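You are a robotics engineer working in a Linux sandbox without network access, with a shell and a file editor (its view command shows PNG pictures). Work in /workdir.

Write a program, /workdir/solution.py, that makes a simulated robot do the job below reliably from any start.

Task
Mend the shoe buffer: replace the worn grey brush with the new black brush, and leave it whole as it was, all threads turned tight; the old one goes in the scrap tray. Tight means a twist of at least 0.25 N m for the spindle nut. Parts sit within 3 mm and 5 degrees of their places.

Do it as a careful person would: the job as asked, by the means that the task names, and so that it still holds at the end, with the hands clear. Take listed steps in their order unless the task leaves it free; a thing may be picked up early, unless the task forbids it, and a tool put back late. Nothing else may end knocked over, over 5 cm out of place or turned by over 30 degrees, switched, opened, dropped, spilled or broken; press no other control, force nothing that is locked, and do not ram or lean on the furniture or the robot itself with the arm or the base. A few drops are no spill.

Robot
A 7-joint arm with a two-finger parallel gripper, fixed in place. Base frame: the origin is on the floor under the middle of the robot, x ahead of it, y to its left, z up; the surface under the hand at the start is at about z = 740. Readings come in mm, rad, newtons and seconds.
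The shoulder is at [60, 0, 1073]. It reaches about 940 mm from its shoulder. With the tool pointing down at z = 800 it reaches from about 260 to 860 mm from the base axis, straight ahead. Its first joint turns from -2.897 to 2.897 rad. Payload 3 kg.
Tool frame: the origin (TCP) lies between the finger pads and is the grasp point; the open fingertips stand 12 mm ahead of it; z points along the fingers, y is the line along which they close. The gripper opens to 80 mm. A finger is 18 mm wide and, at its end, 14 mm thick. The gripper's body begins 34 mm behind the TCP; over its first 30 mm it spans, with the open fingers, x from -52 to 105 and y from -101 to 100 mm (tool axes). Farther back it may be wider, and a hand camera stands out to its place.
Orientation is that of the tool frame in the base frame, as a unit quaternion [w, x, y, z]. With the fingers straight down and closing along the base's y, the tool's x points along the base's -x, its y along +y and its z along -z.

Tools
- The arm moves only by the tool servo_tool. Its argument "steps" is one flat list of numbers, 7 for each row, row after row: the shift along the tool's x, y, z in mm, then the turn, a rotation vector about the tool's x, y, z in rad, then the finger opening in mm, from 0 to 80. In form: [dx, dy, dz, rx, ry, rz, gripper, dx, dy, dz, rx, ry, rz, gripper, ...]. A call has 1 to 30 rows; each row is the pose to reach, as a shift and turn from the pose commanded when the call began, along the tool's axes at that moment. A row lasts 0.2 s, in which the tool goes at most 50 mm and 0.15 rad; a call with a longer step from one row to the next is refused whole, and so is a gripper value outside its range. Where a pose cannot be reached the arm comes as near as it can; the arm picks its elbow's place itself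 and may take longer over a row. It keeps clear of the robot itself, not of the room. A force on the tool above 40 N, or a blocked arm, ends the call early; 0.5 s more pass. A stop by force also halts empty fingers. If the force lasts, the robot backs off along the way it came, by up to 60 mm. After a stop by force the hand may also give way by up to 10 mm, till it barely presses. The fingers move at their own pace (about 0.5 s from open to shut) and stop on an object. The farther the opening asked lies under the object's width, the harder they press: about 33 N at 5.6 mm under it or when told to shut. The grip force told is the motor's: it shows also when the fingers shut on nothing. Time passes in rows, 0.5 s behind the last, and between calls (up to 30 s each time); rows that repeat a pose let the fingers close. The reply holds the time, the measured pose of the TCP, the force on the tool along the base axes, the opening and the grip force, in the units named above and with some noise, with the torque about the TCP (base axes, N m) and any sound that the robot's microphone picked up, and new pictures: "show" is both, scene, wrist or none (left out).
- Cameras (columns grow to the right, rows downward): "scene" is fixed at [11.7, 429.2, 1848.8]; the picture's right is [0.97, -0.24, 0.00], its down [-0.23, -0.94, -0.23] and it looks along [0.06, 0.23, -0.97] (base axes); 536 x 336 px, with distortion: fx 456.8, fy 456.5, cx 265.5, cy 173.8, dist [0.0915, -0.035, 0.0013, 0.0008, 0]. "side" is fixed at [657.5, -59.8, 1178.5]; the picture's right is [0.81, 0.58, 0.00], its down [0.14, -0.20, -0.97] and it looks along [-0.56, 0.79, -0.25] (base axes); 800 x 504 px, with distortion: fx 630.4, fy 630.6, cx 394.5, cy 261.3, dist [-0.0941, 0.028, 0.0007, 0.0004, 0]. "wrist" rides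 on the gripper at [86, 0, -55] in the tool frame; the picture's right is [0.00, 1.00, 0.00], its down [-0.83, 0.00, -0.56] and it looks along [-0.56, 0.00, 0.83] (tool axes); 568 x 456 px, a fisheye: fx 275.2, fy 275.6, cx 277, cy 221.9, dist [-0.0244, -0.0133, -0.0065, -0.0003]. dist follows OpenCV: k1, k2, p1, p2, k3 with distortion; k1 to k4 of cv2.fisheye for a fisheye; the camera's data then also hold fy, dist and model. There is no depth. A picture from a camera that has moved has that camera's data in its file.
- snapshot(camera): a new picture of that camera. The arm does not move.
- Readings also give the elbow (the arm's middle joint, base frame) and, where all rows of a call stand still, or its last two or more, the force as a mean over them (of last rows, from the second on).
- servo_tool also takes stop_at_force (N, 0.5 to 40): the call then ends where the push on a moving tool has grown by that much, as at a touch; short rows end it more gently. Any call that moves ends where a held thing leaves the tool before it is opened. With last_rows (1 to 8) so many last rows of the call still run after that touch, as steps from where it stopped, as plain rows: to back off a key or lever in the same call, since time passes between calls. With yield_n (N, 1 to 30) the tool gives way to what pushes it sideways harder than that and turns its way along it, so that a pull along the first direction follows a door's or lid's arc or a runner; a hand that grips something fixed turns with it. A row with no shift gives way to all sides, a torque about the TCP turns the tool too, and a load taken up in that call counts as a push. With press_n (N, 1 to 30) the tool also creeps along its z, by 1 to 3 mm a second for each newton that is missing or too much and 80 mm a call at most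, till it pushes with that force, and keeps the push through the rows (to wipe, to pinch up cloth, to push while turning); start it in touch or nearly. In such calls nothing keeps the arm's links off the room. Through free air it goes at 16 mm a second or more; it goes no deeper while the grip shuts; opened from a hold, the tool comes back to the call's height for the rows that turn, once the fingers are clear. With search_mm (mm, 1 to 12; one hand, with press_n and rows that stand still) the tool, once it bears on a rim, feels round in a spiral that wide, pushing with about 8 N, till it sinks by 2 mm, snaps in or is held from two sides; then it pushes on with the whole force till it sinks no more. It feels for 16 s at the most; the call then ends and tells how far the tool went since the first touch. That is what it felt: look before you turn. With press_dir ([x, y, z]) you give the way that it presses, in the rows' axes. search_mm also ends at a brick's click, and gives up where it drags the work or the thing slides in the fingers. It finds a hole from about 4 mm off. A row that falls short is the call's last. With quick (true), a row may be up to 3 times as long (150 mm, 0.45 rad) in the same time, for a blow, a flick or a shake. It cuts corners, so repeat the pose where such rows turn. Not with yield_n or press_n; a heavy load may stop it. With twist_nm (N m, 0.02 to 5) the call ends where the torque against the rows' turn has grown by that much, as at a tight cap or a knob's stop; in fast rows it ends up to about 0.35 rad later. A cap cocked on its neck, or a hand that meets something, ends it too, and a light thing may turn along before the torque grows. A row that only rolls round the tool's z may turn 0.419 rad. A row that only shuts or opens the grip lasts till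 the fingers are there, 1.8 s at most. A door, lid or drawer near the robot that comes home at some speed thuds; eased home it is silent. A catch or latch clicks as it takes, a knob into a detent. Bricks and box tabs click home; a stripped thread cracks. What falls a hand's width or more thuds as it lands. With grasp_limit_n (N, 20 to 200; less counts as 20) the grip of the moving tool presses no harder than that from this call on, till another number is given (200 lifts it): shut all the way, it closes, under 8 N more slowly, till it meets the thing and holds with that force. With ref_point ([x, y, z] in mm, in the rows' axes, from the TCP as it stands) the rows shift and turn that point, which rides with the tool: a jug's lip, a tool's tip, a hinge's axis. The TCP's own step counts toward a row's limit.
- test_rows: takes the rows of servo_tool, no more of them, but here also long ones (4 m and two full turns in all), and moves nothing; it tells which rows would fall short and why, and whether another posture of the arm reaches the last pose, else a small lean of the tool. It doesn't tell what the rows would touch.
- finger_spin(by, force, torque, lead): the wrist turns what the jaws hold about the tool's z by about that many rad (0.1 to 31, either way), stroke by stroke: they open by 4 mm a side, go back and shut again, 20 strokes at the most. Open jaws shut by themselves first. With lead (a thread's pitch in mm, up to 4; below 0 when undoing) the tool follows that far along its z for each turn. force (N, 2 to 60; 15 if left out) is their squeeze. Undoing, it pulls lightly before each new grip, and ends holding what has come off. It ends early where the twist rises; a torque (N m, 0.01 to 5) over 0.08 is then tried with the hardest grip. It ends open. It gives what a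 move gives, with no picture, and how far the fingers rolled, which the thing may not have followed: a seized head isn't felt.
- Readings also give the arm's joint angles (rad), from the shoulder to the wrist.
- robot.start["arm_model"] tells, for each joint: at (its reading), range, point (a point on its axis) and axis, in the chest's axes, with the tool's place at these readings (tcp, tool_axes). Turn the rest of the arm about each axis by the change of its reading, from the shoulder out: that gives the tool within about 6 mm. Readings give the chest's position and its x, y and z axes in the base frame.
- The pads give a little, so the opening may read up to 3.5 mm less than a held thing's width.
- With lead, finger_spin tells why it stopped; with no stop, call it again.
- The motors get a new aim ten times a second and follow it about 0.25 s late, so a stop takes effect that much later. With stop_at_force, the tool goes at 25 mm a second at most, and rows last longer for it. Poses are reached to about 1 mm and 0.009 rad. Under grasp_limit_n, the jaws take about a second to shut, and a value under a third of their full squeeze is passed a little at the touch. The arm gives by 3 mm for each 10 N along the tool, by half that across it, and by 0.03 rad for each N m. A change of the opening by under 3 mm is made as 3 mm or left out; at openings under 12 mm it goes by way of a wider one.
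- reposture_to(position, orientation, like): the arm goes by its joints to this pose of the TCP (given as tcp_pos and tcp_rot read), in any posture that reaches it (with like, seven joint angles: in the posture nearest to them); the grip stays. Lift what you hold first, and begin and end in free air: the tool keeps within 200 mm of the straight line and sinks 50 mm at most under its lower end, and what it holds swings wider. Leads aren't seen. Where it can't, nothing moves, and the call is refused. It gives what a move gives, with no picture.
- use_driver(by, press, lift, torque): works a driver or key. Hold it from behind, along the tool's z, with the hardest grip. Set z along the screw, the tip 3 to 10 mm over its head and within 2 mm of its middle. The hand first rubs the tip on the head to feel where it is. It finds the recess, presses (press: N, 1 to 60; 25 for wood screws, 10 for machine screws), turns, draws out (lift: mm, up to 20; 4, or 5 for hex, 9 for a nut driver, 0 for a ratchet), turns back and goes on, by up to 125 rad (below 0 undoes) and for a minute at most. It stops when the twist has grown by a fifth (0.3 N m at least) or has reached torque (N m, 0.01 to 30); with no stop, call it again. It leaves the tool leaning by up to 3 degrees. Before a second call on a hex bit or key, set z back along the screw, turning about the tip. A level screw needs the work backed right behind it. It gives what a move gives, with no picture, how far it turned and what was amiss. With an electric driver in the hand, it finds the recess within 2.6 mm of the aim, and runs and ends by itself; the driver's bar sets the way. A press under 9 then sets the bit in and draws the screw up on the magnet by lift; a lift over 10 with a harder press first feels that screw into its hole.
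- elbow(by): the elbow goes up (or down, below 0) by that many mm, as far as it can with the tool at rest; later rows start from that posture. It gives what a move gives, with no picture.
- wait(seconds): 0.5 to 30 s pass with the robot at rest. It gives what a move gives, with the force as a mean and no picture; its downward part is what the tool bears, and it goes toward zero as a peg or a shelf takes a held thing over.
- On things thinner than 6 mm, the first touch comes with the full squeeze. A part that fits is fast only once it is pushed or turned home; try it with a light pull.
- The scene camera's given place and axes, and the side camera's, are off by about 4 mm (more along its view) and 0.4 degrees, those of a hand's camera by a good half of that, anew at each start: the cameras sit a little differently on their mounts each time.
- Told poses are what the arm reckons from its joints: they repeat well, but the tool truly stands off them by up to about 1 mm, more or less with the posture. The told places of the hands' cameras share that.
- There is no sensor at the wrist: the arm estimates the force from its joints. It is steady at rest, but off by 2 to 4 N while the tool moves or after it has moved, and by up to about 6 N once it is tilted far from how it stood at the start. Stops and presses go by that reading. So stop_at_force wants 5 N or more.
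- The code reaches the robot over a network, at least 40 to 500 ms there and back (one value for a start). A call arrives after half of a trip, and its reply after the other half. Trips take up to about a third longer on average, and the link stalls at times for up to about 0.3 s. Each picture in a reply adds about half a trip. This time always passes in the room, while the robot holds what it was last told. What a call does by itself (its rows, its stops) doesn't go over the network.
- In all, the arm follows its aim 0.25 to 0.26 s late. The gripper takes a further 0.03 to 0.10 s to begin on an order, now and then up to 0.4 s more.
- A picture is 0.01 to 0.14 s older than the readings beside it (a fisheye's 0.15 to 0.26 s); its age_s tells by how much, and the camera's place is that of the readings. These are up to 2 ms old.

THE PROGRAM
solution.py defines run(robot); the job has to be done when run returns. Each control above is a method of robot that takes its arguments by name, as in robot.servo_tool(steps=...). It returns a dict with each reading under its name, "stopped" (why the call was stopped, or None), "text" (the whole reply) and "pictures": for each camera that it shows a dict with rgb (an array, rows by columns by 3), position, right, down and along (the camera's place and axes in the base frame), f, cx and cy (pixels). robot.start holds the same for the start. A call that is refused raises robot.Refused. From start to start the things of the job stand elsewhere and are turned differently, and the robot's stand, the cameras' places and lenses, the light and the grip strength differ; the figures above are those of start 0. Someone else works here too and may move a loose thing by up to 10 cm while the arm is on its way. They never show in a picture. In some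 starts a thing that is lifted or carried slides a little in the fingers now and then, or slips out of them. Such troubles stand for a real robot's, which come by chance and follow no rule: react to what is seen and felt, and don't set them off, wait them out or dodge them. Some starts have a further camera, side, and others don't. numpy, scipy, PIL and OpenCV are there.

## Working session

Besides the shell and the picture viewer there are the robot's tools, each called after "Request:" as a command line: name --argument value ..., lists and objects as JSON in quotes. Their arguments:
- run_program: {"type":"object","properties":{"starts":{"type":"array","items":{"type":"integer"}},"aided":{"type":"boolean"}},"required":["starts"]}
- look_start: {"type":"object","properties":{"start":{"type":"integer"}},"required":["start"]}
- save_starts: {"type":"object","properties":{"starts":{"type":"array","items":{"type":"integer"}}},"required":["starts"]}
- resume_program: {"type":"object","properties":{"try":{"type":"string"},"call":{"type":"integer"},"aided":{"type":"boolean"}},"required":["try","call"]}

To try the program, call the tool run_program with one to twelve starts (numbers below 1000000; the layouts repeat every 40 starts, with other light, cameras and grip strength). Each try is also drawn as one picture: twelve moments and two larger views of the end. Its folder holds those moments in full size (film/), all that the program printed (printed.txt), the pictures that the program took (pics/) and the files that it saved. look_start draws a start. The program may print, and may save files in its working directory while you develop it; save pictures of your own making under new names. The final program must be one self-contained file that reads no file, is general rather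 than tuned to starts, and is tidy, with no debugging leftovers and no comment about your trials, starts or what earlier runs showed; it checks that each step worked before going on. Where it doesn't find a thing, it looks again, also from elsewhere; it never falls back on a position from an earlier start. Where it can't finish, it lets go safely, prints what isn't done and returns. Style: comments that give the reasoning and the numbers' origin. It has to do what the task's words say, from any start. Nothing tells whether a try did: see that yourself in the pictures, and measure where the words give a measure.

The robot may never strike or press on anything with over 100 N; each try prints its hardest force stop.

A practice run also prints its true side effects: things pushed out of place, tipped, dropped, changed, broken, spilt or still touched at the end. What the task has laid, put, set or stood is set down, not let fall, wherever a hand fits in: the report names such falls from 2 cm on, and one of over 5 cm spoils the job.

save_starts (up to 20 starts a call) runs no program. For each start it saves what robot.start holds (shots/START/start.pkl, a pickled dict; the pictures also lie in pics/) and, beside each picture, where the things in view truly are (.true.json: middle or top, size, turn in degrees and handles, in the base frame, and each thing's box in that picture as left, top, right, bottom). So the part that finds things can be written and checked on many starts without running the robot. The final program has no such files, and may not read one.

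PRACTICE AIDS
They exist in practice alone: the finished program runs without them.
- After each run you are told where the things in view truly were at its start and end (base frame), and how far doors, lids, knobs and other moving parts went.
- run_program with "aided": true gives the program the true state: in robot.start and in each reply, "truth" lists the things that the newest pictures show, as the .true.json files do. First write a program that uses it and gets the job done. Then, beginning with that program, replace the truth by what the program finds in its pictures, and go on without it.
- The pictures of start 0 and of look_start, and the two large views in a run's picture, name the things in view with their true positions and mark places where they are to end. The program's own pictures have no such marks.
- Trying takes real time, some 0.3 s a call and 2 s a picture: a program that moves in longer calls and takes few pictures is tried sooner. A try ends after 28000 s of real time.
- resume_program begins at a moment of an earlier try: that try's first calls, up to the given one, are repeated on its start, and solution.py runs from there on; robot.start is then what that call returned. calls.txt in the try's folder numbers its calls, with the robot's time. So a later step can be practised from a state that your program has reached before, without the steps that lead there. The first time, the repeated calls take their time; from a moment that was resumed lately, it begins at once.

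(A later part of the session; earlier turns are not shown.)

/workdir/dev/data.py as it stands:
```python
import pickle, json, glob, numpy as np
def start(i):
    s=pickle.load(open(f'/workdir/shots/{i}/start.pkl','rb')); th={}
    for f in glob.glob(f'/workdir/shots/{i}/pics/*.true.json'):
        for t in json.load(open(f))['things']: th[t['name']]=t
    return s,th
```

```bash
cd /workdir; ls; ls src dev; wc -l src/*; cat src/a_shapes.py
```

```text
dev
pics
runs
shots
solution.py
src
start0
view
dev:
base.py
cam.py
data.py
e1.py
e2.py
e3.py
e4.py
e5.py
e6.py
e7.py
e8.py
e9.py
ik.py
lib0.py
look1.py
mont.py
t1.py
t2.py
t3.py
t4.py
t5.py
t6.py
t7.py
t8.py

src:
a_shapes.py
b_vision.py
c_things.py
d_arm.py
  161 src/a_shapes.py
  173 src/b_vision.py
  161 src/c_things.py
  239 src/d_arm.py
  734 total
"""Mends the shoe buffer: takes the stack off its spindle, scraps the worn brush, builds the stack up again.

Lengths are in mm and angles in rad. A pose is a 4 x 4 matrix in the base frame unless its name says otherwise.
A thing's own frame lies in the middle of its foot, with z up.
"""
from dataclasses import dataclass

import cv2
import numpy as np
from numpy.linalg import inv, norm
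from scipy.spatial.transform import Rotation

TABLE = 740.0
QUARTER = np.pi / 2
UP = np.array([0.0, 0.0, 1.0])


class Setback(Exception):
    """A step went wrong, but may be tried again."""


class Stuck(Exception):
    """The job cannot be finished."""


# ---------------------------------------------------------------- poses

def frame(place=(0, 0, 0), turn=(0, 0, 0)):
    """A pose from a place and a rotation vector, or a stack of poses from stacks of them."""
    place, turn = np.broadcast_arrays(np.array(place, float), np.array(turn, float))
    pose = np.tile(np.eye(4), place.shape[:-1] + (1, 1))
    pose[..., :3, :3] = Rotation.from_rotvec(turn.copy()).as_matrix()
    pose[..., :3, 3] = place
    return pose


def turn_of(pose):
    return Rotation.from_matrix(pose[..., :3, :3]).as_rotvec()


def standing(xy, z, yaw=0.0):
    return frame((xy[0], xy[1], z), (0, 0, yaw))


def at_height(pose, z):
    return frame((0, 0, z - pose[2, 3])) @ pose


def apply(pose, points):
    """Points through one pose, or through a stack of poses."""
    return points @ np.swapaxes(pose[..., :3, :3], -1, -2) + pose[..., None, :3, 3]


def yaw_of(pose):
    return np.arctan2(pose[1, 0] - pose[0, 1], pose[0, 0] + pose[1, 1])


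def lean_of(pose):
    return np.arccos(np.clip(pose[2, 2], -1, 1))


def wrap(angle, period=2 * np.pi):
    return (angle + period / 2) % period - period / 2


def grid(*axes):
    return np.stack(np.meshgrid(*axes, indexing='ij'), -1).reshape(-1, len(axes)).astype(float)


def span(half, step):
    return np.arange(-half, half + step / 2, step)


# ---------------------------------------------------------------- shapes

@dataclass(frozen=True)
class Solid:
    """An upright cylinder (half: its radius) or box (half: its two half widths) from low to high."""
    half: tuple
    low: float
    high: float
    rims: str = ''      # the rims that show as clean edges in a picture: 't'op, 'b'ottom

    def distance(self, points):
        if len(self.half) == 1:
            out = np.hypot(points[..., 0], points[..., 1]) - self.half[0]
        else:
            beyond = np.abs(points[..., :2]) - self.half
            out = norm(np.maximum(beyond, 0), axis=-1) + np.minimum(beyond.max(-1), 0)
        over = np.maximum(points[..., 2] - self.high, self.low - points[..., 2])
        return np.hypot(np.maximum(out, 0), np.maximum(over, 0)) + np.minimum(np.maximum(out, over), 0)

    def hides(self, points, eye, skin=0.15):
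        """Whether the solid, less a thin skin so that its own rims stay visible, is between points and eye."""
        ray = eye - points + 1e-9
        ends = [(np.array([[self.low + skin], [self.high - skin]]) - points[:, 2]) / ray[:, 2]]
        sides = np.array([[-1], [1]])
        if len(self.half) == 1:
            a, b = (ray[:, :2] ** 2).sum(1), (ray[:, :2] * points[:, :2]).sum(1)
            c = (points[:, :2] ** 2).sum(1) - (self.half[0] - skin) ** 2
            ends.append((sides * np.sqrt(np.maximum(b * b - a * c, 0)) - b) / a)
        else:
            ends += [(sides * (self.half[k] - skin) - points[:, k]) / ray[:, k] for k in (0, 1)]
        ends = np.sort(ends, axis=1)
        return np.maximum(ends[:, 0].max(0), 0) < np.minimum(ends[:, 1].min(0), 1)


def loop(half, z):
    """Points round a level circle or rectangle, and the direction of the line at each."""
    if len(half) == 1:
        angle = np.linspace(0, 2 * np.pi, 64 if half[0] > 10 else 24, endpoint=False)
        along = np.c_[-np.sin(angle), np.cos(angle)]
        flat = half[0] * np.c_[np.cos(angle), np.sin(angle)]
    else:
        out = np.repeat([[1, 0], [0, 1], [-1, 0], [0, -1]], 12, axis=0)
        along = np.c_[-out[:, 1], out[:, 0]]
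        # The corners are left out: they are rounded or blurred.
        flat = (out + along * np.tile(np.linspace(-0.78, 0.78, 12), 4)[:, None]) * half
    return np.c_[flat, np.full(len(flat), z)], np.c_[along, np.zeros(len(flat))]


@dataclass(eq=False)
class Thing:
    name: str
    solids: tuple
    rings: tuple = ()       # its look from above: (colour, inner radius, outer radius, height)
    hole: tuple = ()        # half size of the opening in its top
    seat: float = 0.0       # height of its foot over the table when it is on the spindle
    ledge: float = 0.0      # height over its foot from which up the fingers may take it
    tilt: float = 0.0       # lean of a hand that can take it along the spindle
    width: float = 0.0      # what the gripper reads when holding it
    pose: np.ndarray = None
    place: str = 'table'    # or 'spindle', 'tray', 'hand', 'lost'

    @property
    def xy(self):
        return self.pose[:2, 3]

    @property
    def height(self):
        return np.ceil(max(solid.high for solid in self.solids))

    @property
    def radius(self):
        return max(norm(solid.half) for solid in self.solids)

    def outline(self, eye):
        """The points of its edges that are seen from the eye (in its frame), and the edges' directions."""
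        loops = [loop(solid.half, solid.high if rim == 't' else solid.low)
                 for solid in self.solids for rim in solid.rims]
        if self.hole:
            loops.append(loop(self.hole, self.height))
        points, along = (np.concatenate(part) for part in zip(*loops))
        seen = ~np.any([solid.hides(points, eye) for solid in self.solids], axis=0)
        return points[seen], along[seen]

    def distance(self, points):
        local = apply(inv(self.pose), points)
        return np.min([solid.distance(local) for solid in self.solids], axis=0)
```

```bash
cd /workdir; cat src/b_vision.py
```

```text
# ---------------------------------------------------------------- pictures

# Colours as ranges of log G, log R/G and log B/G, each less the table's in the same picture: that takes
# out exposure and colour cast. The brightness ranges are wide since the hand shades what it comes near.
COLOURS = {
    'table': ((-0.9, 0.45), (-0.07, 0.06), (-0.06, 0.07)),
    'yellow': ((-1.1, 0.5), (0.05, 0.6), (-3.0, -0.65)),
    'cream': ((-0.7, 0.5), (0.07, 0.3), (-0.5, -0.13)),
    'steel': ((-0.9, 0.5), (0.06, 0.25), (-0.25, -0.04)),
    'brown': ((-2.2, -0.5), (0.35, 1.0), (-0.6, -0.05)),
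    'blue': ((-2.0, -0.2), (-1.5, -0.25), (0.22, 1.2)),
    'orange': ((-1.4, 0.1), (0.25, 0.75), (-1.0, -0.28)),
    'black': ((-3.0, -0.95), (-0.1, 0.35), (-0.3, 0.15)),
    'grey': ((-1.3, -0.05), (0.1, 0.35), (-0.35, -0.06)),
    'red': ((-2.2, -0.5), (0.5, 1.5), (-0.25, 0.2)),
    'green': ((-1.2, 0.3), (-1.5, -0.25), (-1.2, -0.28)),
}
COLOUR_BLUR = np.array([0.08, 0.015, 0.015])


def camera_pose(shot):
    pose = np.eye(4)
    pose[:3] = np.c_[shot['right'], shot['down'], shot['along'], shot['position']]
    return pose


def sample(image, pixels):
    flat = pixels.reshape(-1, pixels.shape[-2], 2).astype(np.float32)
    values = cv2.remap(image, flat, None, cv2.INTER_LINEAR, borderMode=cv2.BORDER_CONSTANT)
    return values.reshape(pixels.shape[:-1] + image.shape[2:])


class Picture:
    def __init__(self, shot, mount=np.eye(4), tool=None, opening=80.0):
        """mount: how the camera truly sits in its told frame. tool: the hand's pose, for a wrist picture."""
        self.lens, self.tool = shot, tool
        self.pose = camera_pose(shot) @ mount
        self.rgb = cv2.GaussianBlur(shot['rgb'].astype(np.float32), (0, 0), 0.6)
        self.usable = np.ones(self.rgb.shape[:2], np.float32)
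        if tool is not None:
            self._mask_hand(opening)
        self.tint = None

    def _mask_hand(self, opening):
        """Leaves out the fisheye's dark corners, the gripper's body and the fingers."""
        rows, columns = np.indices(self.usable.shape)
        self.usable[np.hypot(columns - self.lens['cx'], rows - self.lens['cy']) > 1.01 * self.lens['f']] = 0
        body = self.project(apply(self.tool, grid([23], span(130, 10), [-33])))
        shapes = [np.r_[body, body[::-1] + (0, 500)]]
        for side in (-1, 1):
            for box in (grid((-10, 10), side * (opening / 2 + np.array([-0.5, 16])), (-10, 13)),
                        grid((-13, 13), side * (opening / 2 + np.array([5, 30])), (-36, -8))):
                shapes.append(cv2.convexHull(self.project(apply(self.tool, box)).astype(np.float32)))
        for shape in shapes:
            cv2.fillPoly(self.usable, [shape.round().astype(np.int32)], 0)

    def pixels(self, points):
        """Pixels of points that are given in the camera's frame."""
        k = self.lens['dist']
        x, y, z = np.moveaxis(points, -1, 0)
        if self.lens['model'] == 'fisheye':
            off = np.hypot(x, y) + 1e-9
            angle = np.arctan2(off, z)
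            scale = angle * np.polyval([*k[3::-1], 1], np.minimum(angle, 1.3) ** 2) / off
            u, v = x * scale, y * scale
        else:
            x, y = x / np.maximum(z, 1), y / np.maximum(z, 1)
            r2 = np.minimum(x * x + y * y, 1)
            scale = np.polyval([k[4], k[1], k[0], 1], r2)
            u = x * scale + 2 * k[2] * x * y + k[3] * (r2 + 2 * x * x)
            v = y * scale + k[2] * (r2 + 2 * y * y) + 2 * k[3] * x * y
        return np.stack([self.lens['f'] * u + self.lens['cx'], self.lens['fy'] * v + self.lens['cy']], -1)

    def project(self, points):
        return self.pixels(apply(inv(self.pose), points))

    def likeness(self, colour):
        """For each pixel, 0 to 1: how well it has that colour."""
        if self.tint is None:
            level = np.log(self.rgb + 8)
            tint = level - level[..., 1:2]
            tint[..., 1], tint[..., 0] = tint[..., 0], level[..., 1]
            # The table is the largest pale blue area: take the bluer half of the bright, pale pixels.
            pale = tint[(self.usable > 0) & (tint[..., 0] > 4.6) & (np.abs(tint[..., 1:]).max(-1) < 0.35)]
            blueness = pale[:, 2] - pale[:, 1]
            self.tint = tint - np.median(pale[blueness > np.percentile(blueness, 85) - 0.08], axis=0)
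        low, high = np.array(COLOURS[colour]).T
        inside = np.minimum(self.tint - low, high - self.tint) / COLOUR_BLUR
        return np.clip(0.5 + inside / 4, 0, 1).prod(-1).astype(np.float32) * self.usable

    def normals(self, in_camera, points, along):
        """Pixels of outline points, and the unit vectors across the outline there."""
        at = self.pixels(apply(in_camera, points))
        step = self.pixels(apply(in_camera, points + along)) - at
        return at, step[..., ::-1] * (1, -1) / (norm(step, axis=-1, keepdims=True) + 1e-9)

    def contrast(self, at, across):
        """0 to 1: how clear a step in colour lies across these pixels. A step of 10 % counts half."""
        one, other = sample(self.rgb, at + across), sample(self.rgb, at - across)
        step = norm(one - other, axis=-1) / (norm(one + other, axis=-1) / 2 + 30)
        return step / (step + 0.1) * (sample(self.usable, at) > 0.99)

    def edges(self, in_camera, thing, reach):
        """Pairs the thing's outline with the nearest clear edges within reach (pixels)."""
        points, along = thing.outline(inv(in_camera)[:3, 3])
        at, across = self.normals(in_camera, points, along)
        offsets = span(reach + 1, 0.5)
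        line = at[:, None] + offsets[:, None] * across[:, None]
        aside = across[:, None, ::-1] * (1, -1)
        profile = sum(sample(self.rgb, line + k * aside) for k in (-1, 0, 1))
        slope = norm(profile[:, 2:] - profile[:, :-2], axis=-1)
        before, here, after = slope[:, :-2], slope[:, 1:-1], slope[:, 2:]
        merit = here * (here >= before) * (here > after) * np.exp(-(offsets[2:-2] / reach) ** 2)
        best = (np.arange(len(at)), merit.argmax(1))
        peak = 0.25 * (before - after)[best] / np.minimum((before - 2 * here + after)[best], -1e-6)
        found = at + (offsets[2:-2][best[1]] + np.clip(peak, -0.5, 0.5))[:, None] * across
        usable = sample(self.usable, at[None])[0] > 0.99
        weight = self.contrast(found[None], across[None])[0] * (merit[best] > 0)
        return points[usable], found[usable], across[usable], weight[usable]


def align(pictures, thing, chain, spread, reaches=(4, 3, 2, 1.5, 1.5)):
    """Fits numbers so that the thing's outline lies on the pictures' edges.

    chain(numbers) gives the thing's pose in each camera's frame; spread is how far each number is
    expected to be from zero. Returns the numbers and the share of the outline that lies on an edge.
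    """
    spread = np.array(spread, float)
    numbers = np.zeros(len(spread))
    for reach in reaches:
        pairs = [picture.edges(pose, thing, reach) for picture, pose in zip(pictures, chain(numbers))]
        weight = np.concatenate([pair[3] for pair in pairs])

        def misses(values):
            return np.concatenate([((picture.pixels(apply(pose, points)) - found) * across).sum(1)
                                   for picture, pose, (points, found, across, _)
                                   in zip(pictures, chain(values), pairs)])

        for _ in range(3):
            miss = misses(numbers)
            slopes = np.array([misses(numbers + step) - miss for step in np.diag(spread * 1e-3)]).T * 1e3
            trust = weight / (1 + (miss / (0.3 * reach)) ** 2)      # far pairs are likely other edges
            numbers -= spread * np.linalg.solve(slopes.T * trust @ slopes + np.eye(len(spread)),
                                                slopes.T * trust @ miss + numbers / spread)
    on_edge = (np.abs(misses(numbers)) < 1.0) & (weight > 0.3)
    return numbers, on_edge.sum() / max(len(on_edge), 40)


def best_pose(pictures, thing, poses):
    """Of poses near each other, the one whose outline lies best on the pictures' edges."""
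    merit = 0
    for picture in pictures:
        in_camera = inv(picture.pose) @ poses
        outline = thing.outline(inv(in_camera[len(poses) // 2])[:3, 3])
        merit = merit + picture.contrast(*picture.normals(in_camera, *outline)).sum(1)
    return poses[merit.argmax()]


def best_yaw(pictures, thing, pose, period=QUARTER):
    return best_pose(pictures, thing, pose @ frame(turn=np.outer(span(period / 2, 0.025), UP)))


def fit(picture, thing, pose, spread):
    """Refines a pose; spread is for the shifts along and the turns about the thing's own axes."""
    top = frame((0, 0, thing.height))

    def moved(numbers):
        return pose @ top @ frame(numbers[:3], numbers[3:]) @ inv(top)

    numbers, share = align([picture], thing, lambda numbers: [inv(picture.pose) @ moved(numbers)], spread)
    return moved(numbers), share
```

```bash
cd /workdir; cat src/c_things.py
```

```text
# ---------------------------------------------------------------- the things
# Sizes were measured in wrist pictures. A rim's size is that of the edge that shows, which lies
# a few tenths inside the part's rounded rim.

SQUARE_HOLE = (6.2, 6.2)    # on a square spindle of 12 mm: room for about 2 degrees either way
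SQUARE_TOP = 153.0          # over the table: where the square ends and the threaded stud begins
STUD_TOP = 172.0
TRAY_FLOOR = 4.0
PITCH = 1.25                # the stud is M8
TILT = np.pi / 4

BASE = (Solid((69.6, 54.7), 0, 5, 't'), Solid((47,), 5, 50), Solid((11,), 50, STUD_TOP))
WHOLE_BUFFER = Thing(
    'buffer',
    BASE[:2] + (Solid((50,), 62, 86), Solid((43.9,), 116.2, 133.4, 'tb'), Solid((18,), 134, 146),
                Solid((22.7,), 146, 156), Solid((18.3,), 156, 173.7, 't')),
    (('yellow', 6, 16, 170), ('cream', 29, 41, 132), ('red', 48, 62, 5)), hole=(4.35,))


def make_brush(name, colour):
    """The bristles are ragged, so only the wooden hub and its flange serve as edges."""
    return Thing(name, (Solid((50,), 0, 22), Solid((27.9,), 22, 23.8, 't'), Solid((17.8,), 24, 37.7, 't')),
                 (('orange', 10, 25, 29), (colour, 34, 45, 22)), SQUARE_HOLE,
                 seat=62, ledge=24, tilt=TILT, width=35.2)


def make_stack():
    """The parts above the brush, from the top down.

    An upright hand meets the stud with its body before it reaches the spacer or the brush, so these
    two need a leaning hand.
    """
    return (Thing('spindle nut', (Solid((18.3,), 4.2, 17.7, 'tb'),), (('yellow', 6, 16, 11),), (4.35,),
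                  seat=156, ledge=0.5, width=36.4),
            Thing('clamp plate', (Solid((22.9,), 0.3, 9.5, 'tb'),), (('steel', 10, 20, 10),), SQUARE_HOLE,
                  seat=146, width=44.7),
            Thing('polishing disc', (Solid((43.9,), 0.2, 17.4, 'tb'), Solid((17.8,), 18, 29.5, 'tb')),
                  (('brown', 0, 16, 26), ('cream', 27, 41, 16)), SQUARE_HOLE, seat=116, ledge=18, width=34.7),
            Thing('spindle spacer', (Solid((15.8,), 0.2, 15.6, 'tb'),), (('blue', 8, 15, 11),), SQUARE_HOLE,
                  seat=100, tilt=TILT, width=30.9))


def make_tray():
    return Thing('scrap tray', (Solid((67.3, 64.8), 0, 24, 't'),), (('green', 52, 63, 12),), (64.5, 62))


# ---------------------------------------------------------------- finding them

def sightings(picture, thing, centre, half, floor=TABLE, ground='table'):
    """The three places within half of centre that best have the thing's colours: (score 0 to 1, xy).

    ground is the colour that must lie around it; that tells the parts from their pictures on the leaflet.
    """
    step = 3.0
    rings = thing.rings + (((ground, thing.radius + 8, thing.radius + 18, 0),) if ground else ())
    kernel = span(step * np.ceil(max(ring[2] for ring in rings) / step), step)
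    radius = np.hypot(kernel[:, None], kernel)
    offsets = span(half + kernel[-1], step)
    cells = centre + grid(offsets, offsets).reshape(len(offsets), -1, 2)
    score = 1.0
    for colour, inner, outer, height in rings:
        ring = ((radius >= inner) & (radius <= outer)).astype(np.float32)
        pixels = picture.project(np.dstack([cells, np.full(cells.shape[:2], floor + height)]))
        alike, seen = (cv2.filter2D(sample(layer, pixels), -1, ring / ring.sum())
                       for layer in (picture.likeness(colour), picture.usable))
        score = score * np.maximum(alike, 0) / np.maximum(seen, 0.6)
    score = score ** (1 / len(rings)) * (np.abs(cells - centre).max(-1) <= half)
    found = []
    for _ in range(3):
        peak = np.unravel_index(score.argmax(), score.shape)
        found.append((score[peak], cells[peak]))
        score[norm(cells - cells[peak], axis=-1) < 40] = 0
    return found


def shifted(pose, half, step):
    return frame(grid(span(half, step), span(half, step), [0])) @ pose


def locate(picture, thing, centre, half, floor=TABLE, ground='table'):
    """The pose of a thing that stands on the floor given, within half of centre, or None."""
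    for score, xy in sightings(picture, thing, centre, half, floor, ground):
        if score < 0.45:
            break
        # Colours place it to about 10 mm; the outline does the rest.
        pose = standing(xy, floor)
        for reach, step in ((0, 1), (12, 1.5), (3, 0.75)):
            pose = best_yaw([picture], thing, best_pose([picture], thing, shifted(pose, reach, step)), np.pi)
        pose, share = fit(picture, thing, pose, (2, 2, 0.5, 0.003, 0.003, 0.1))
        if share > 0.5:
            return pose
    return None


def locate_on_spindle(picture, thing, spindle):
    """The pose of a part that is on the spindle, in its seat or caught higher up, or None."""
    heights = np.arange(thing.seat - 2, STUD_TOP + 2, 0.75)
    pose = best_pose([picture], thing, np.concatenate(
        [shifted(frame((0, 0, z)) @ spindle, 1, 1) for z in heights]))
    pose, share = fit(picture, thing, best_yaw([picture], thing, pose), (0.3, 0.3, 2, 0.003, 0.003, 0.1))
    colour = sightings(picture, thing, pose[:2, 3], 3, pose[2, 3], None)[0][0]
    return pose if share > 0.4 and colour > 0.35 else None


def locate_held(picture, thing, expected):
    """The pose of the part in the fingers, or None.

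    The pads keep it between them, so it can only have slid along them, swung about the line between
    them, or rolled about its own axis.
    """
    tool = picture.tool
    fits = []
    for shift, swing in ((2, 0.0), (12, 0.45)):
        slides = grid(span(shift, 1), [0], span(shift, 1), [0], span(swing, 0.075), [0])
        pose = best_pose([picture], thing, tool @ frame(slides[:, :3], slides[:, 3:]) @ inv(tool) @ expected)
        fits.append(fit(picture, thing, best_yaw([picture], thing, pose), (2, 2, 1, 0.03, 0.03, 0.1)))
    # The wide search has more ways to match by chance, so it must be clearly better.
    pose, share = fits[1] if fits[1][1] > fits[0][1] + 0.08 else fits[0]
    return pose if share > 0.5 else None


def locate_leaflet(pictures, buffer):
    """The leaflet that stands behind the buffer, as a box whose top is its face (414 x 302 mm, 60 degrees steep)."""
    face = frame(turn=(np.radians(60), 0, 0)) @ frame((0, 151, 0))
    # Its lower part is not table; the bands before its foot and beside its lower edges are.
    across, up = np.linspace(-197, 197, 12), np.linspace(-141, -40, 4)
    inside = np.r_[grid(across, (-141, -100), [0]), grid((-197, 197), up, [0])]
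    outside = np.r_[grid(across, (-161, -175), [0]), grid((-217, 217), up, [0])]
    pose = buffer @ frame((0, 180, 0))
    for x, y, yaw in ((span(400, 20), span(120, 10), span(0.6, 0.075)),
                      (span(20, 4), span(12, 3), span(0.075, 0.015))):
        steps = grid(x, y, [0], [0], [0], yaw)
        poses = pose @ frame(steps[:, :3], steps[:, 3:])
        merit = 0
        for picture in pictures:
            table = picture.likeness('table')
            one, other = (picture.project(apply(poses @ face, points)) for points in (inside, outside))
            merit = merit + (sample(picture.usable - table, one) * sample(table, other)).mean(1)
        pose = poses[merit.argmax()]
    # 8 mm more all round allow for the error of this fit.
    return Thing('leaflet', (Solid((215, 159), -150, 8),), pose=pose @ face)


def calibrate(pictures, buffer):
    """Fits the buffer's pose and the wrist camera's true mount to pictures taken round the buffer.

    The told mount is off by up to 5 mm, and the holes leave a tenth of that. As the hand turns over the
    spindle, an error of the mount goes round with it and one of the buffer's place does not.
    """
    mount = np.eye(4)
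    for reaches in ((10, 8, 6, 5), (5, 4, 3, 3), (3, 2, 1.5, 1.5)):
        def chain(numbers):
            back = inv(mount @ frame(numbers[4:7], numbers[7:]))
            return [back @ inv(picture.pose) @ buffer @ frame(numbers[:3], numbers[3] * UP)
                    for picture in pictures]

        found, share = align(pictures, WHOLE_BUFFER, chain, (5, 5, 1, 0.03, 3, 3, 3, 0.006, 0.006, 0.006), reaches)
        buffer, mount = buffer @ frame(found[:3], found[3] * UP), mount @ frame(found[4:7], found[7:])
    return buffer, mount, share
```

```bash
cd /workdir; cat src/d_arm.py
```

```text
# ---------------------------------------------------------------- planning the arm's way

SHOULDER = np.array([60.0, 0.0])
MAST = Thing('camera mast', (Solid((35,), 0, 1100),), pose=standing((-167, 163), TABLE))    # on the robot's stand
TRAVEL = TABLE + 205        # grasp point of an empty hand: its fingertips pass 15 mm over the nut
CARRY = TABLE + STUD_TOP + 20   # foot of a carried part


def bearing(xy):
    """The direction from the shoulder to a place."""
    return np.arctan2(xy[1] - SHOULDER[1], xy[0] - SHOULDER[0])


def heading(azimuth):
    return np.array([np.cos(azimuth), np.sin(azimuth)])


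def hand_pose(xy, z, azimuth, tilt=0.0):
    """The hand with its camera toward azimuth and its fingers leaning that way by tilt."""
    return standing(xy, z, azimuth) @ frame(turn=(0, -tilt, 0)) @ frame(turn=(np.pi, 0, 0))


def azimuth_of(hand):
    return np.arctan2(hand[..., 0, 1], -hand[..., 1, 1])


def grip_pose(part, azimuth, tilt):
    """The hand about the part, with the pads' lowest corner 1.5 mm over its ledge and beside its axis."""
    drop = 12 * np.cos(tilt) + 9 * np.sin(tilt)     # the pads reach 12 mm ahead and 9 mm to each side
    short = 2.5 * tilt / TILT
    return hand_pose(part.xy - short * heading(azimuth), part.pose[2, 3] + part.ledge + 1.5 + drop, azimuth, tilt)


def blend(start, end, share, long_way=False):
    """The hand part of the way from start to end: it turns about the vertical and leans evenly."""
    turn = wrap(azimuth_of(end) - azimuth_of(start))
    if long_way:
        turn = turn - np.copysign(2 * np.pi, turn)
    turn = turn[..., None] * UP
    lean = turn_of(frame(turn=-turn) @ end @ inv(start))
    pose = frame(turn=share * turn) @ frame(turn=share * lean) @ start
    pose[..., :3, 3] = (1 - share) * start[..., :3, 3] + share * end[..., :3, 3]
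    return pose


def steps_between(start, end, shift, turn):
    """Poses from start to end that are no farther apart than shift and turn."""
    count = np.maximum(norm(end[..., :3, 3] - start[..., :3, 3], axis=-1) / shift,
                       norm(turn_of(inv(start) @ end), axis=-1) / turn * 1.1)
    count = max(1, int(np.ceil(count.max())))
    return [blend(start, end, (k + 1) / count) for k in range(count)]


def hand_balls(opening):
    """Balls (x, y, z, radius in the tool frame) that cover fingers, body, motor box, camera and wrist."""
    half = opening / 2
    return np.r_[grid((-6, 6), (-half - 7, half + 7), (9, -8), [5]),
                 grid([0], (-half - 14, half + 14), [-22], [13]),
                 grid((-11, 11), span(91, 26), (-44, -85), [11]),
                 grid([-42], (-15, 15), (-54, -66), [11]),
                 [[90, 0, -65, 24], [55, 0, -80, 12], [0, -55, -120, 33]],
                 grid([0], [0], (-130, -170, -207), [52])]


class Arm:
    """Foresees the postures in which the arm follows a path. The robot takes the least joint motion."""

    def __init__(self, start):
        model, chest = start['arm_model'], np.array(start['chest position'])
        self.rest = np.array(model['at'])
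        self.low, self.high = np.array(model['range'], float).T
        self.low[3] = 0.5       # the elbow's offset makes the arm longest here; straighter it gains nothing
        self.points = model['point'] + chest
        self.axes = model['axis'] / norm(model['axis'], axis=1, keepdims=True)
        self.tool = frame(model['tcp'] + chest)
        self.tool[:3, :3] = np.transpose(model['tool_axes'])

    def links(self, joints):
        """For a stack of postures: the tool's pose, and a point on and the direction of each joint's axis."""
        pose = np.tile(np.eye(4), (len(joints), 1, 1))
        points, axes = [], []
        for point, axis, turn in zip(self.points, self.axes, (joints - self.rest).T):
            points.append(apply(pose, point[None])[:, 0])
            axes.append(pose[:, :3, :3] @ axis)
            pose = pose @ frame(point, np.outer(turn, axis)) @ frame(-point)
        return pose @ self.tool, np.stack(points, 1), np.stack(axes, 1)

    def reach(self, joints, goal):
        """Postures near those given that put the tool at the goals, and whether they do."""
        for _ in range(4):
            tool, points, axes = self.links(joints)
            # 300 mm count as 1 rad.
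            miss = np.c_[(goal - tool)[:, :3, 3] / 300, turn_of(goal @ inv(tool))]
            effect = np.dstack([np.cross(axes, tool[:, None, :3, 3] - points) / 300, axes])
            step = effect @ np.linalg.solve(effect.swapaxes(1, 2) @ effect + 1e-3 * np.eye(6), miss[..., None])
            joints = np.clip(joints + np.clip(step[..., 0], -0.4, 0.4), self.low, self.high)
        return joints, norm(miss, axis=1) < 0.01

    def balls(self, joints):
        """Middles and radii of balls that cover the forearm from the elbow to the wrist."""
        _, points, axes = self.links(joints)
        elbow, wrist = points[:, 3], points[:, 5]
        middles = [elbow + share * (wrist - elbow) for share in (0, 0.25, 0.5, 0.75, 1)]
        middles += [wrist + side * 80 * axes[:, 5] for side in (-1, 1)]
        return np.stack(middles, 1), np.array([90, 90, 80, 80, 60, 50, 50])

    def costs(self, joints, routes, hand, obstacles, spindle_xy):
        """What each route (a list of tool poses, all as long) costs; infinite where it cannot be gone.

        hand: its balls. Right over the spindle the grips are clear of the buffer by their design, by
        less than the balls can show.
        """
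        routes = np.array(routes)
        alive = np.arange(len(routes))
        joints = np.tile(joints, (len(routes), 1))
        motion, slack, room = np.zeros(len(routes)), np.ones(len(routes)), np.full(len(routes), 30.0)
        for leg in range(routes.shape[1] - 1):
            for tool in steps_between(routes[:, leg], routes[:, leg + 1], 60, 0.3):
                tool, before = tool[alive], joints[alive]
                after, reached = self.reach(before, tool)
                joints[alive] = after
                motion[alive] += norm(after - before, axis=1)
                # Near zero the sixth joint lines up the fifth and the seventh, which then spin.
                free = np.c_[after - self.low, self.high - after, 0.15 + np.abs(after[:, 5])].min(1)
                slack[alive] = np.minimum(slack[alive], free)
                middles, radii = self.balls(after)
                gap = (middles[..., 2] - radii).min(1) - TABLE
                middles = np.concatenate([middles, apply(tool, hand[:, :3])], 1)
                radii = np.r_[radii, hand[:, 3]]
                off_spindle = norm(tool[:, :2, 3] - spindle_xy, axis=1) > 8
                for thing in obstacles:
                    near = (thing.distance(middles) - radii).min(1)
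                    gap = np.minimum(gap, np.where(off_spindle | (thing.place != 'spindle'), near, np.inf))
                room[alive] = np.minimum(room[alive], gap)
                alive = alive[reached & (free > 0.05) & (gap > 4)]
                if not len(alive):
                    return np.full(len(routes), np.inf)
        cost = np.full(len(routes), np.inf)
        cost[alive] = (0.1 * motion + 6 * np.maximum(0.5 - slack, 0) + 3 * (1 - room / 30) ** 2)[alive]
        return cost


# ---------------------------------------------------------------- moving the hand

class Hand:
    """The robot's controls, in poses of the base frame."""

    def __init__(self, robot):
        self.robot = robot
        self.mount = np.eye(4)      # the wrist camera's true pose in its told frame
        self.opening = robot.start['gripper_width']
        self.held = None            # the part in the fingers
        self.note(robot.start)

    def note(self, reply):
        """Takes over a reply's readings and returns why the call was stopped."""
        w, x, y, z = reply['tcp_rot']
        self.pose = frame(reply['tcp_pos'], Rotation.from_quat([x, y, z, w]).as_rotvec())
        self.joints = np.array(reply['joint angles'])
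        self.width = reply['gripper_width']
        self.reply = reply
        if self.held and self.width < self.held.width - 6:
            part, self.held = self.held, None
            part.place = 'lost'
            raise Setback(f'the {part.name} has left the fingers')
        return reply['stopped']

    def rows(self, poses):
        steps = inv(self.pose) @ np.array(poses)
        return np.c_[steps[:, :3, 3], turn_of(steps), np.full(len(steps), self.opening)].ravel().tolist()

    def follow(self, poses, **options):
        """Runs through poses that are a row apart. Returns why it was stopped, or None."""
        while poses:
            # The rows of a call give their turn from its start, which must stay under half a turn.
            turned = norm(turn_of(inv(self.pose) @ np.array(poses[:29])), axis=1) > 2.8
            count = turned.argmax() if turned.any() else len(turned)
            rows, poses = self.rows(poses[:count] + [poses[count - 1]]), poses[count:]
            stopped = self.note(self.robot.servo_tool(steps=rows, **options))
            if 'out of reach' in self.reply['text']:
                raise Setback('the arm fell short of a pose')
            if stopped:
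                return stopped
        return None

    def travel(self, *poses, step=35):
        """Goes through free air by way of these poses."""
        rows, last = [], self.pose
        for pose in poses:
            if np.abs(pose - last).max() > 1e-3:
                rows += steps_between(last, pose, step, 0.13)
            last = pose
        stopped = self.follow(rows)
        if stopped:
            raise Setback(stopped)

    def settle(self, pose):
        """A move ends up to 1 mm off its aim, by chance; it is corrected till it is within half of that."""
        for _ in range(4):
            self.travel(pose, step=15)
            if norm((self.pose - pose)[:2, 3]) < 0.5 and norm(turn_of(inv(pose) @ self.pose)) < 0.008:
                break

    def feel(self, pose, step, force):
        """Goes to the pose by step a row, unless it meets that force first. Returns whether it did."""
        return bool(self.follow(steps_between(self.pose, pose, step, 0.03), stop_at_force=force))

    def stand(self, rows=1, **options):
        return self.note(self.robot.servo_tool(steps=self.rows([self.pose] * rows), **options))

    def press_down(self, force, **options):
        self.stand(3, press_n=force, press_dir=(-self.pose[2, :3]).tolist(), **options)

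    def open(self, width):
        self.held, self.opening = None, min(width, 80)
        self.stand(3)

    def shut(self):
        self.opening = 0.0
        self.stand(4)

    def spin(self, **arguments):
        stopped = self.note(self.robot.finger_spin(**arguments))
        self.opening = self.width
        return stopped or ''

    def look(self):
        """A wrist picture, taken after a row at rest since the picture is a quarter second old."""
        self.stand(show='wrist')
        return Picture(self.reply['pictures']['wrist'], self.mount, self.pose, self.width)

    def look_from_above(self):
        return Picture(self.robot.snapshot(camera='scene')['pictures']['scene'])

    def reposture(self, pose, like):
        x, y, z, w = Rotation.from_matrix(pose[:3, :3]).as_quat().tolist()
        self.note(self.robot.reposture_to(position=pose[:3, 3].tolist(), orientation=[w, x, y, z], like=like))
```

```bash
cd /workdir; cat dev/base.py; cat dev/t8.py; ls runs; cat dev/e9.py; cat dev/lib0.py
```

```text
import sys,pickle,time,glob; sys.path.insert(0,'/workdir/dev')
exec(''.join(open(f).read() for f in sorted(glob.glob('/workdir/src/[a-e]_*.py'))))
exec(open('/workdir/dev/t1.py').read().split("if __name__")[0].split('\n',2)[2])
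from data import start
def load(k,run='012'):
    log=pickle.load(open(f'runs/{run}_start{k}/log.pkl','rb')); T={t['name']:t for t in log[0][1]['truth']}
    return log,T
def views(log,mount=np.eye(4)): return [Picture(r['pictures']['wrist'],mount,toolpose(r),r['gripper_width']) for t,r in log if t=='v']
exec(open('dev/base.py').read())
rng=np.random.default_rng(0)
for k in (0,5,12,13,15,20):
    log,T=load(k); arm=Arm(log[0][1]); rs=[r for t,r in log if t in ('start','v','home')]
    for a,b in zip(rs,rs[1:]):
        q=np.array([a['joint angles']])
        for t in steps_between(toolpose(a),toolpose(b),60,.3): q,ok=arm.reach(q,t[None])
        if k in (0,12): print(k,ok,q[0]-b['joint angles'],arm.links(q)[1][0,3]-b['elbow'])
    n=T['spindle nut']; P0=standing(n['centre'],740,np.radians(n['yaw'])); res=[]
    for trial in range(5):
        m=frame(rng.normal(0,3,3),rng.normal(0,.004,3)); ps=views(log,m); ps=[ps[i] for i in (0,2,3,4,5,8)]
        P=best_yaw(ps[:1],WHOLE_BUFFER,best_pose(ps[:1],WHOLE_BUFFER,shifted(standing(sightings(ps[0],WHOLE_BUFFER,np.array(n['centre'][:2])+20,100,ground=None)[0][1],740,rng.uniform(0,3)),12,1.5)),np.pi)
        t0=time.time(); pose,mount,share=calibrate(ps,P)
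        print(k,m[:3,3],'share %.2f'%share,pose[:3,3]-P0[:3,3],'%.2f'%wrap(np.degrees(yaw_of(pose))-n['yaw'],180),(m@mount)[:3,3],'%.1fs'%(time.time()-t0))
print(arm.points,arm.links(np.array([arm.rest]))[1][0]-arm.points)
003_start1
004_start1
005_start1
006_start1
007_start1
008_start1
009_start1
010_start1
011_start1
012_start0
012_start12
012_start13
012_start15
012_start20
012_start5
TH = np.radians(45)
def run(robot):
    a = Arm(robot); a.grip = 70
    T = {t['name']: t for t in robot.start['truth']}
    S = np.array(T['spindle nut']['centre'][:2]); az = np.arctan2(S[1], S[0]-60)
    try:
        a.move([*S, 1060], az, hold=3, tag='v', show='both')
        for d, z in ((-90, 990), (-90, 940), (0, 940), (90, 940), (180, 940), (180, 990)):
            a.move([*S, z], az+np.radians(d), hold=3, tag='v', show='wrist')
        psi = az-np.radians(35); u = np.array([np.cos(psi), np.sin(psi)])
        a.move([*S, 990], psi+np.pi, TH*u, hold=3, tag='v', show='wrist')
        a.move([*S, 935], psi+np.pi, TH*u, hold=3, tag='v', show='wrist')
        print(a.r['joint angles'], a.r['elbow'])
        a.move([*S, 1000], psi+np.pi, TH*u)
        H = np.array([60+480*np.cos(az), 480*np.sin(az), 1100])
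        a.move(H, psi+np.pi, TH*u, tag='home'); print(a.r['joint angles'], a.r['elbow'])
        q = Ro.from_matrix(down(az)).as_quat()
        for like in ([az, -0.2, 0, 2.0, 0, 1.1, 0], [az-0.5, -0.2, 0.6, 2.0, 0, 1.1, 0]):
            try:
                r = a.take(robot.reposture_to(position=[float(v) for v in H], orientation=[float(v) for v in (q[3], *q[:3])], like=[float(v) for v in like]), 'rep'); a.say('rep'); print(like, r['text'])
            except robot.Refused as e: print('refused', e)
        a.snap('scene', 'scene')
    finally:
        a.save()
import pickle
import numpy as np
import cv2
from scipy.spatial.transform import Rotation as Ro
np.set_printoptions(precision=2, suppress=True, linewidth=200)

def wrap(a, period=2*np.pi):
    return (a + period/2) % period - period/2

def down(yaw, lean=(0, 0)):
    c, s = np.cos(yaw), np.sin(yaw)
    return Ro.from_rotvec([lean[1], -lean[0], 0]).as_matrix() @ np.array([[-c, -s, 0], [-s, c, 0], [0, 0, -1.0]])

class Arm:
    def __init__(s, robot):
        s.robot = robot; s.log = []; s.grip = robot.start['gripper_width']; s.take(robot.start, 'start')
    def take(s, r, tag=''):
        s.r = r; s.p = np.array(r['tcp_pos']); q = r['tcp_rot']
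        s.R = Ro.from_quat([*q[1:], q[0]]).as_matrix()
        z = s.R[:, 2]; h = np.hypot(z[0], z[1])
        s.lean = z[:2] / max(h, 1e-9) * np.arctan2(h, -z[2])
        F = Ro.from_rotvec([s.lean[1], -s.lean[0], 0]).as_matrix().T @ s.R
        guess = np.arctan2(s.p[1], s.p[0]-60) - r['joint angles'][6]
        s.yaw = guess + wrap(np.arctan2(-F[1, 0], -F[0, 0]) - guess)
        s.log.append((tag, r))
        return r
    def say(s, tag):
        r = s.r
        print(tag, 't', r['clock'], 'p', s.p, 'yaw %.1f' % np.degrees(s.yaw), 'z', (s.lean*1000).round(), 'F', r['contact_force'], 'M', r['moment'], 'w', r['gripper_width'], r['gripper_force'], (r['stopped'] or '')[:40])
    def move(s, p=None, yaw=None, lean=(0, 0), grip=None, step=40., turn=0.14, hold=1, tag='', **kw):
        p = s.p if p is None else np.array(p, float); yaw = s.yaw if yaw is None else yaw; lean = np.array(lean, float)
        if grip is not None: s.grip = grip
        while True:
            n = int(max(1, np.ceil(np.linalg.norm(p-s.p)/step), np.ceil(np.hypot(yaw-s.yaw, np.linalg.norm(lean-s.lean))/turn)))
            m = min(n, 30-hold, int(3/turn))
            rows = []
            for k in range(1, m+1):
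                f = k/n
                R = down(s.yaw+f*(yaw-s.yaw), s.lean+f*(lean-s.lean))
                rows.append([*(s.R.T@(p-s.p)*f), *Ro.from_matrix(s.R.T@R).as_rotvec(), s.grip])
            rows += [rows[-1]]*hold
            s.take(s.robot.servo_tool(steps=[float(v) for r in rows for v in r], **kw), tag)
            if 'out of reach' in s.r['text']: print(s.r['text']); raise RuntimeError('short')
            if m == n or s.r['stopped']: break
        if tag: s.say(tag)
        return s.r
    def fingers(s, grip, n=4, tag='', **kw):
        s.grip = grip
        s.take(s.robot.servo_tool(steps=[0, 0, 0, 0, 0, 0, grip]*n, **kw), tag)
        if tag: s.say(tag)
    def snap(s, tag, cam='wrist'):
        r = s.robot.snapshot(camera=cam)
        s.log.append((tag, dict(s.r, **r)))
        return r
    def save(s):
        pickle.dump(s.log, open('log.pkl', 'wb'))

def tr(a, name):
    print('   truth', [(t['centre'], t['yaw'], t['tilt']) for t in a.log[-1][1].get('truth', []) if name in t['name'] and 'centre' in t])
```

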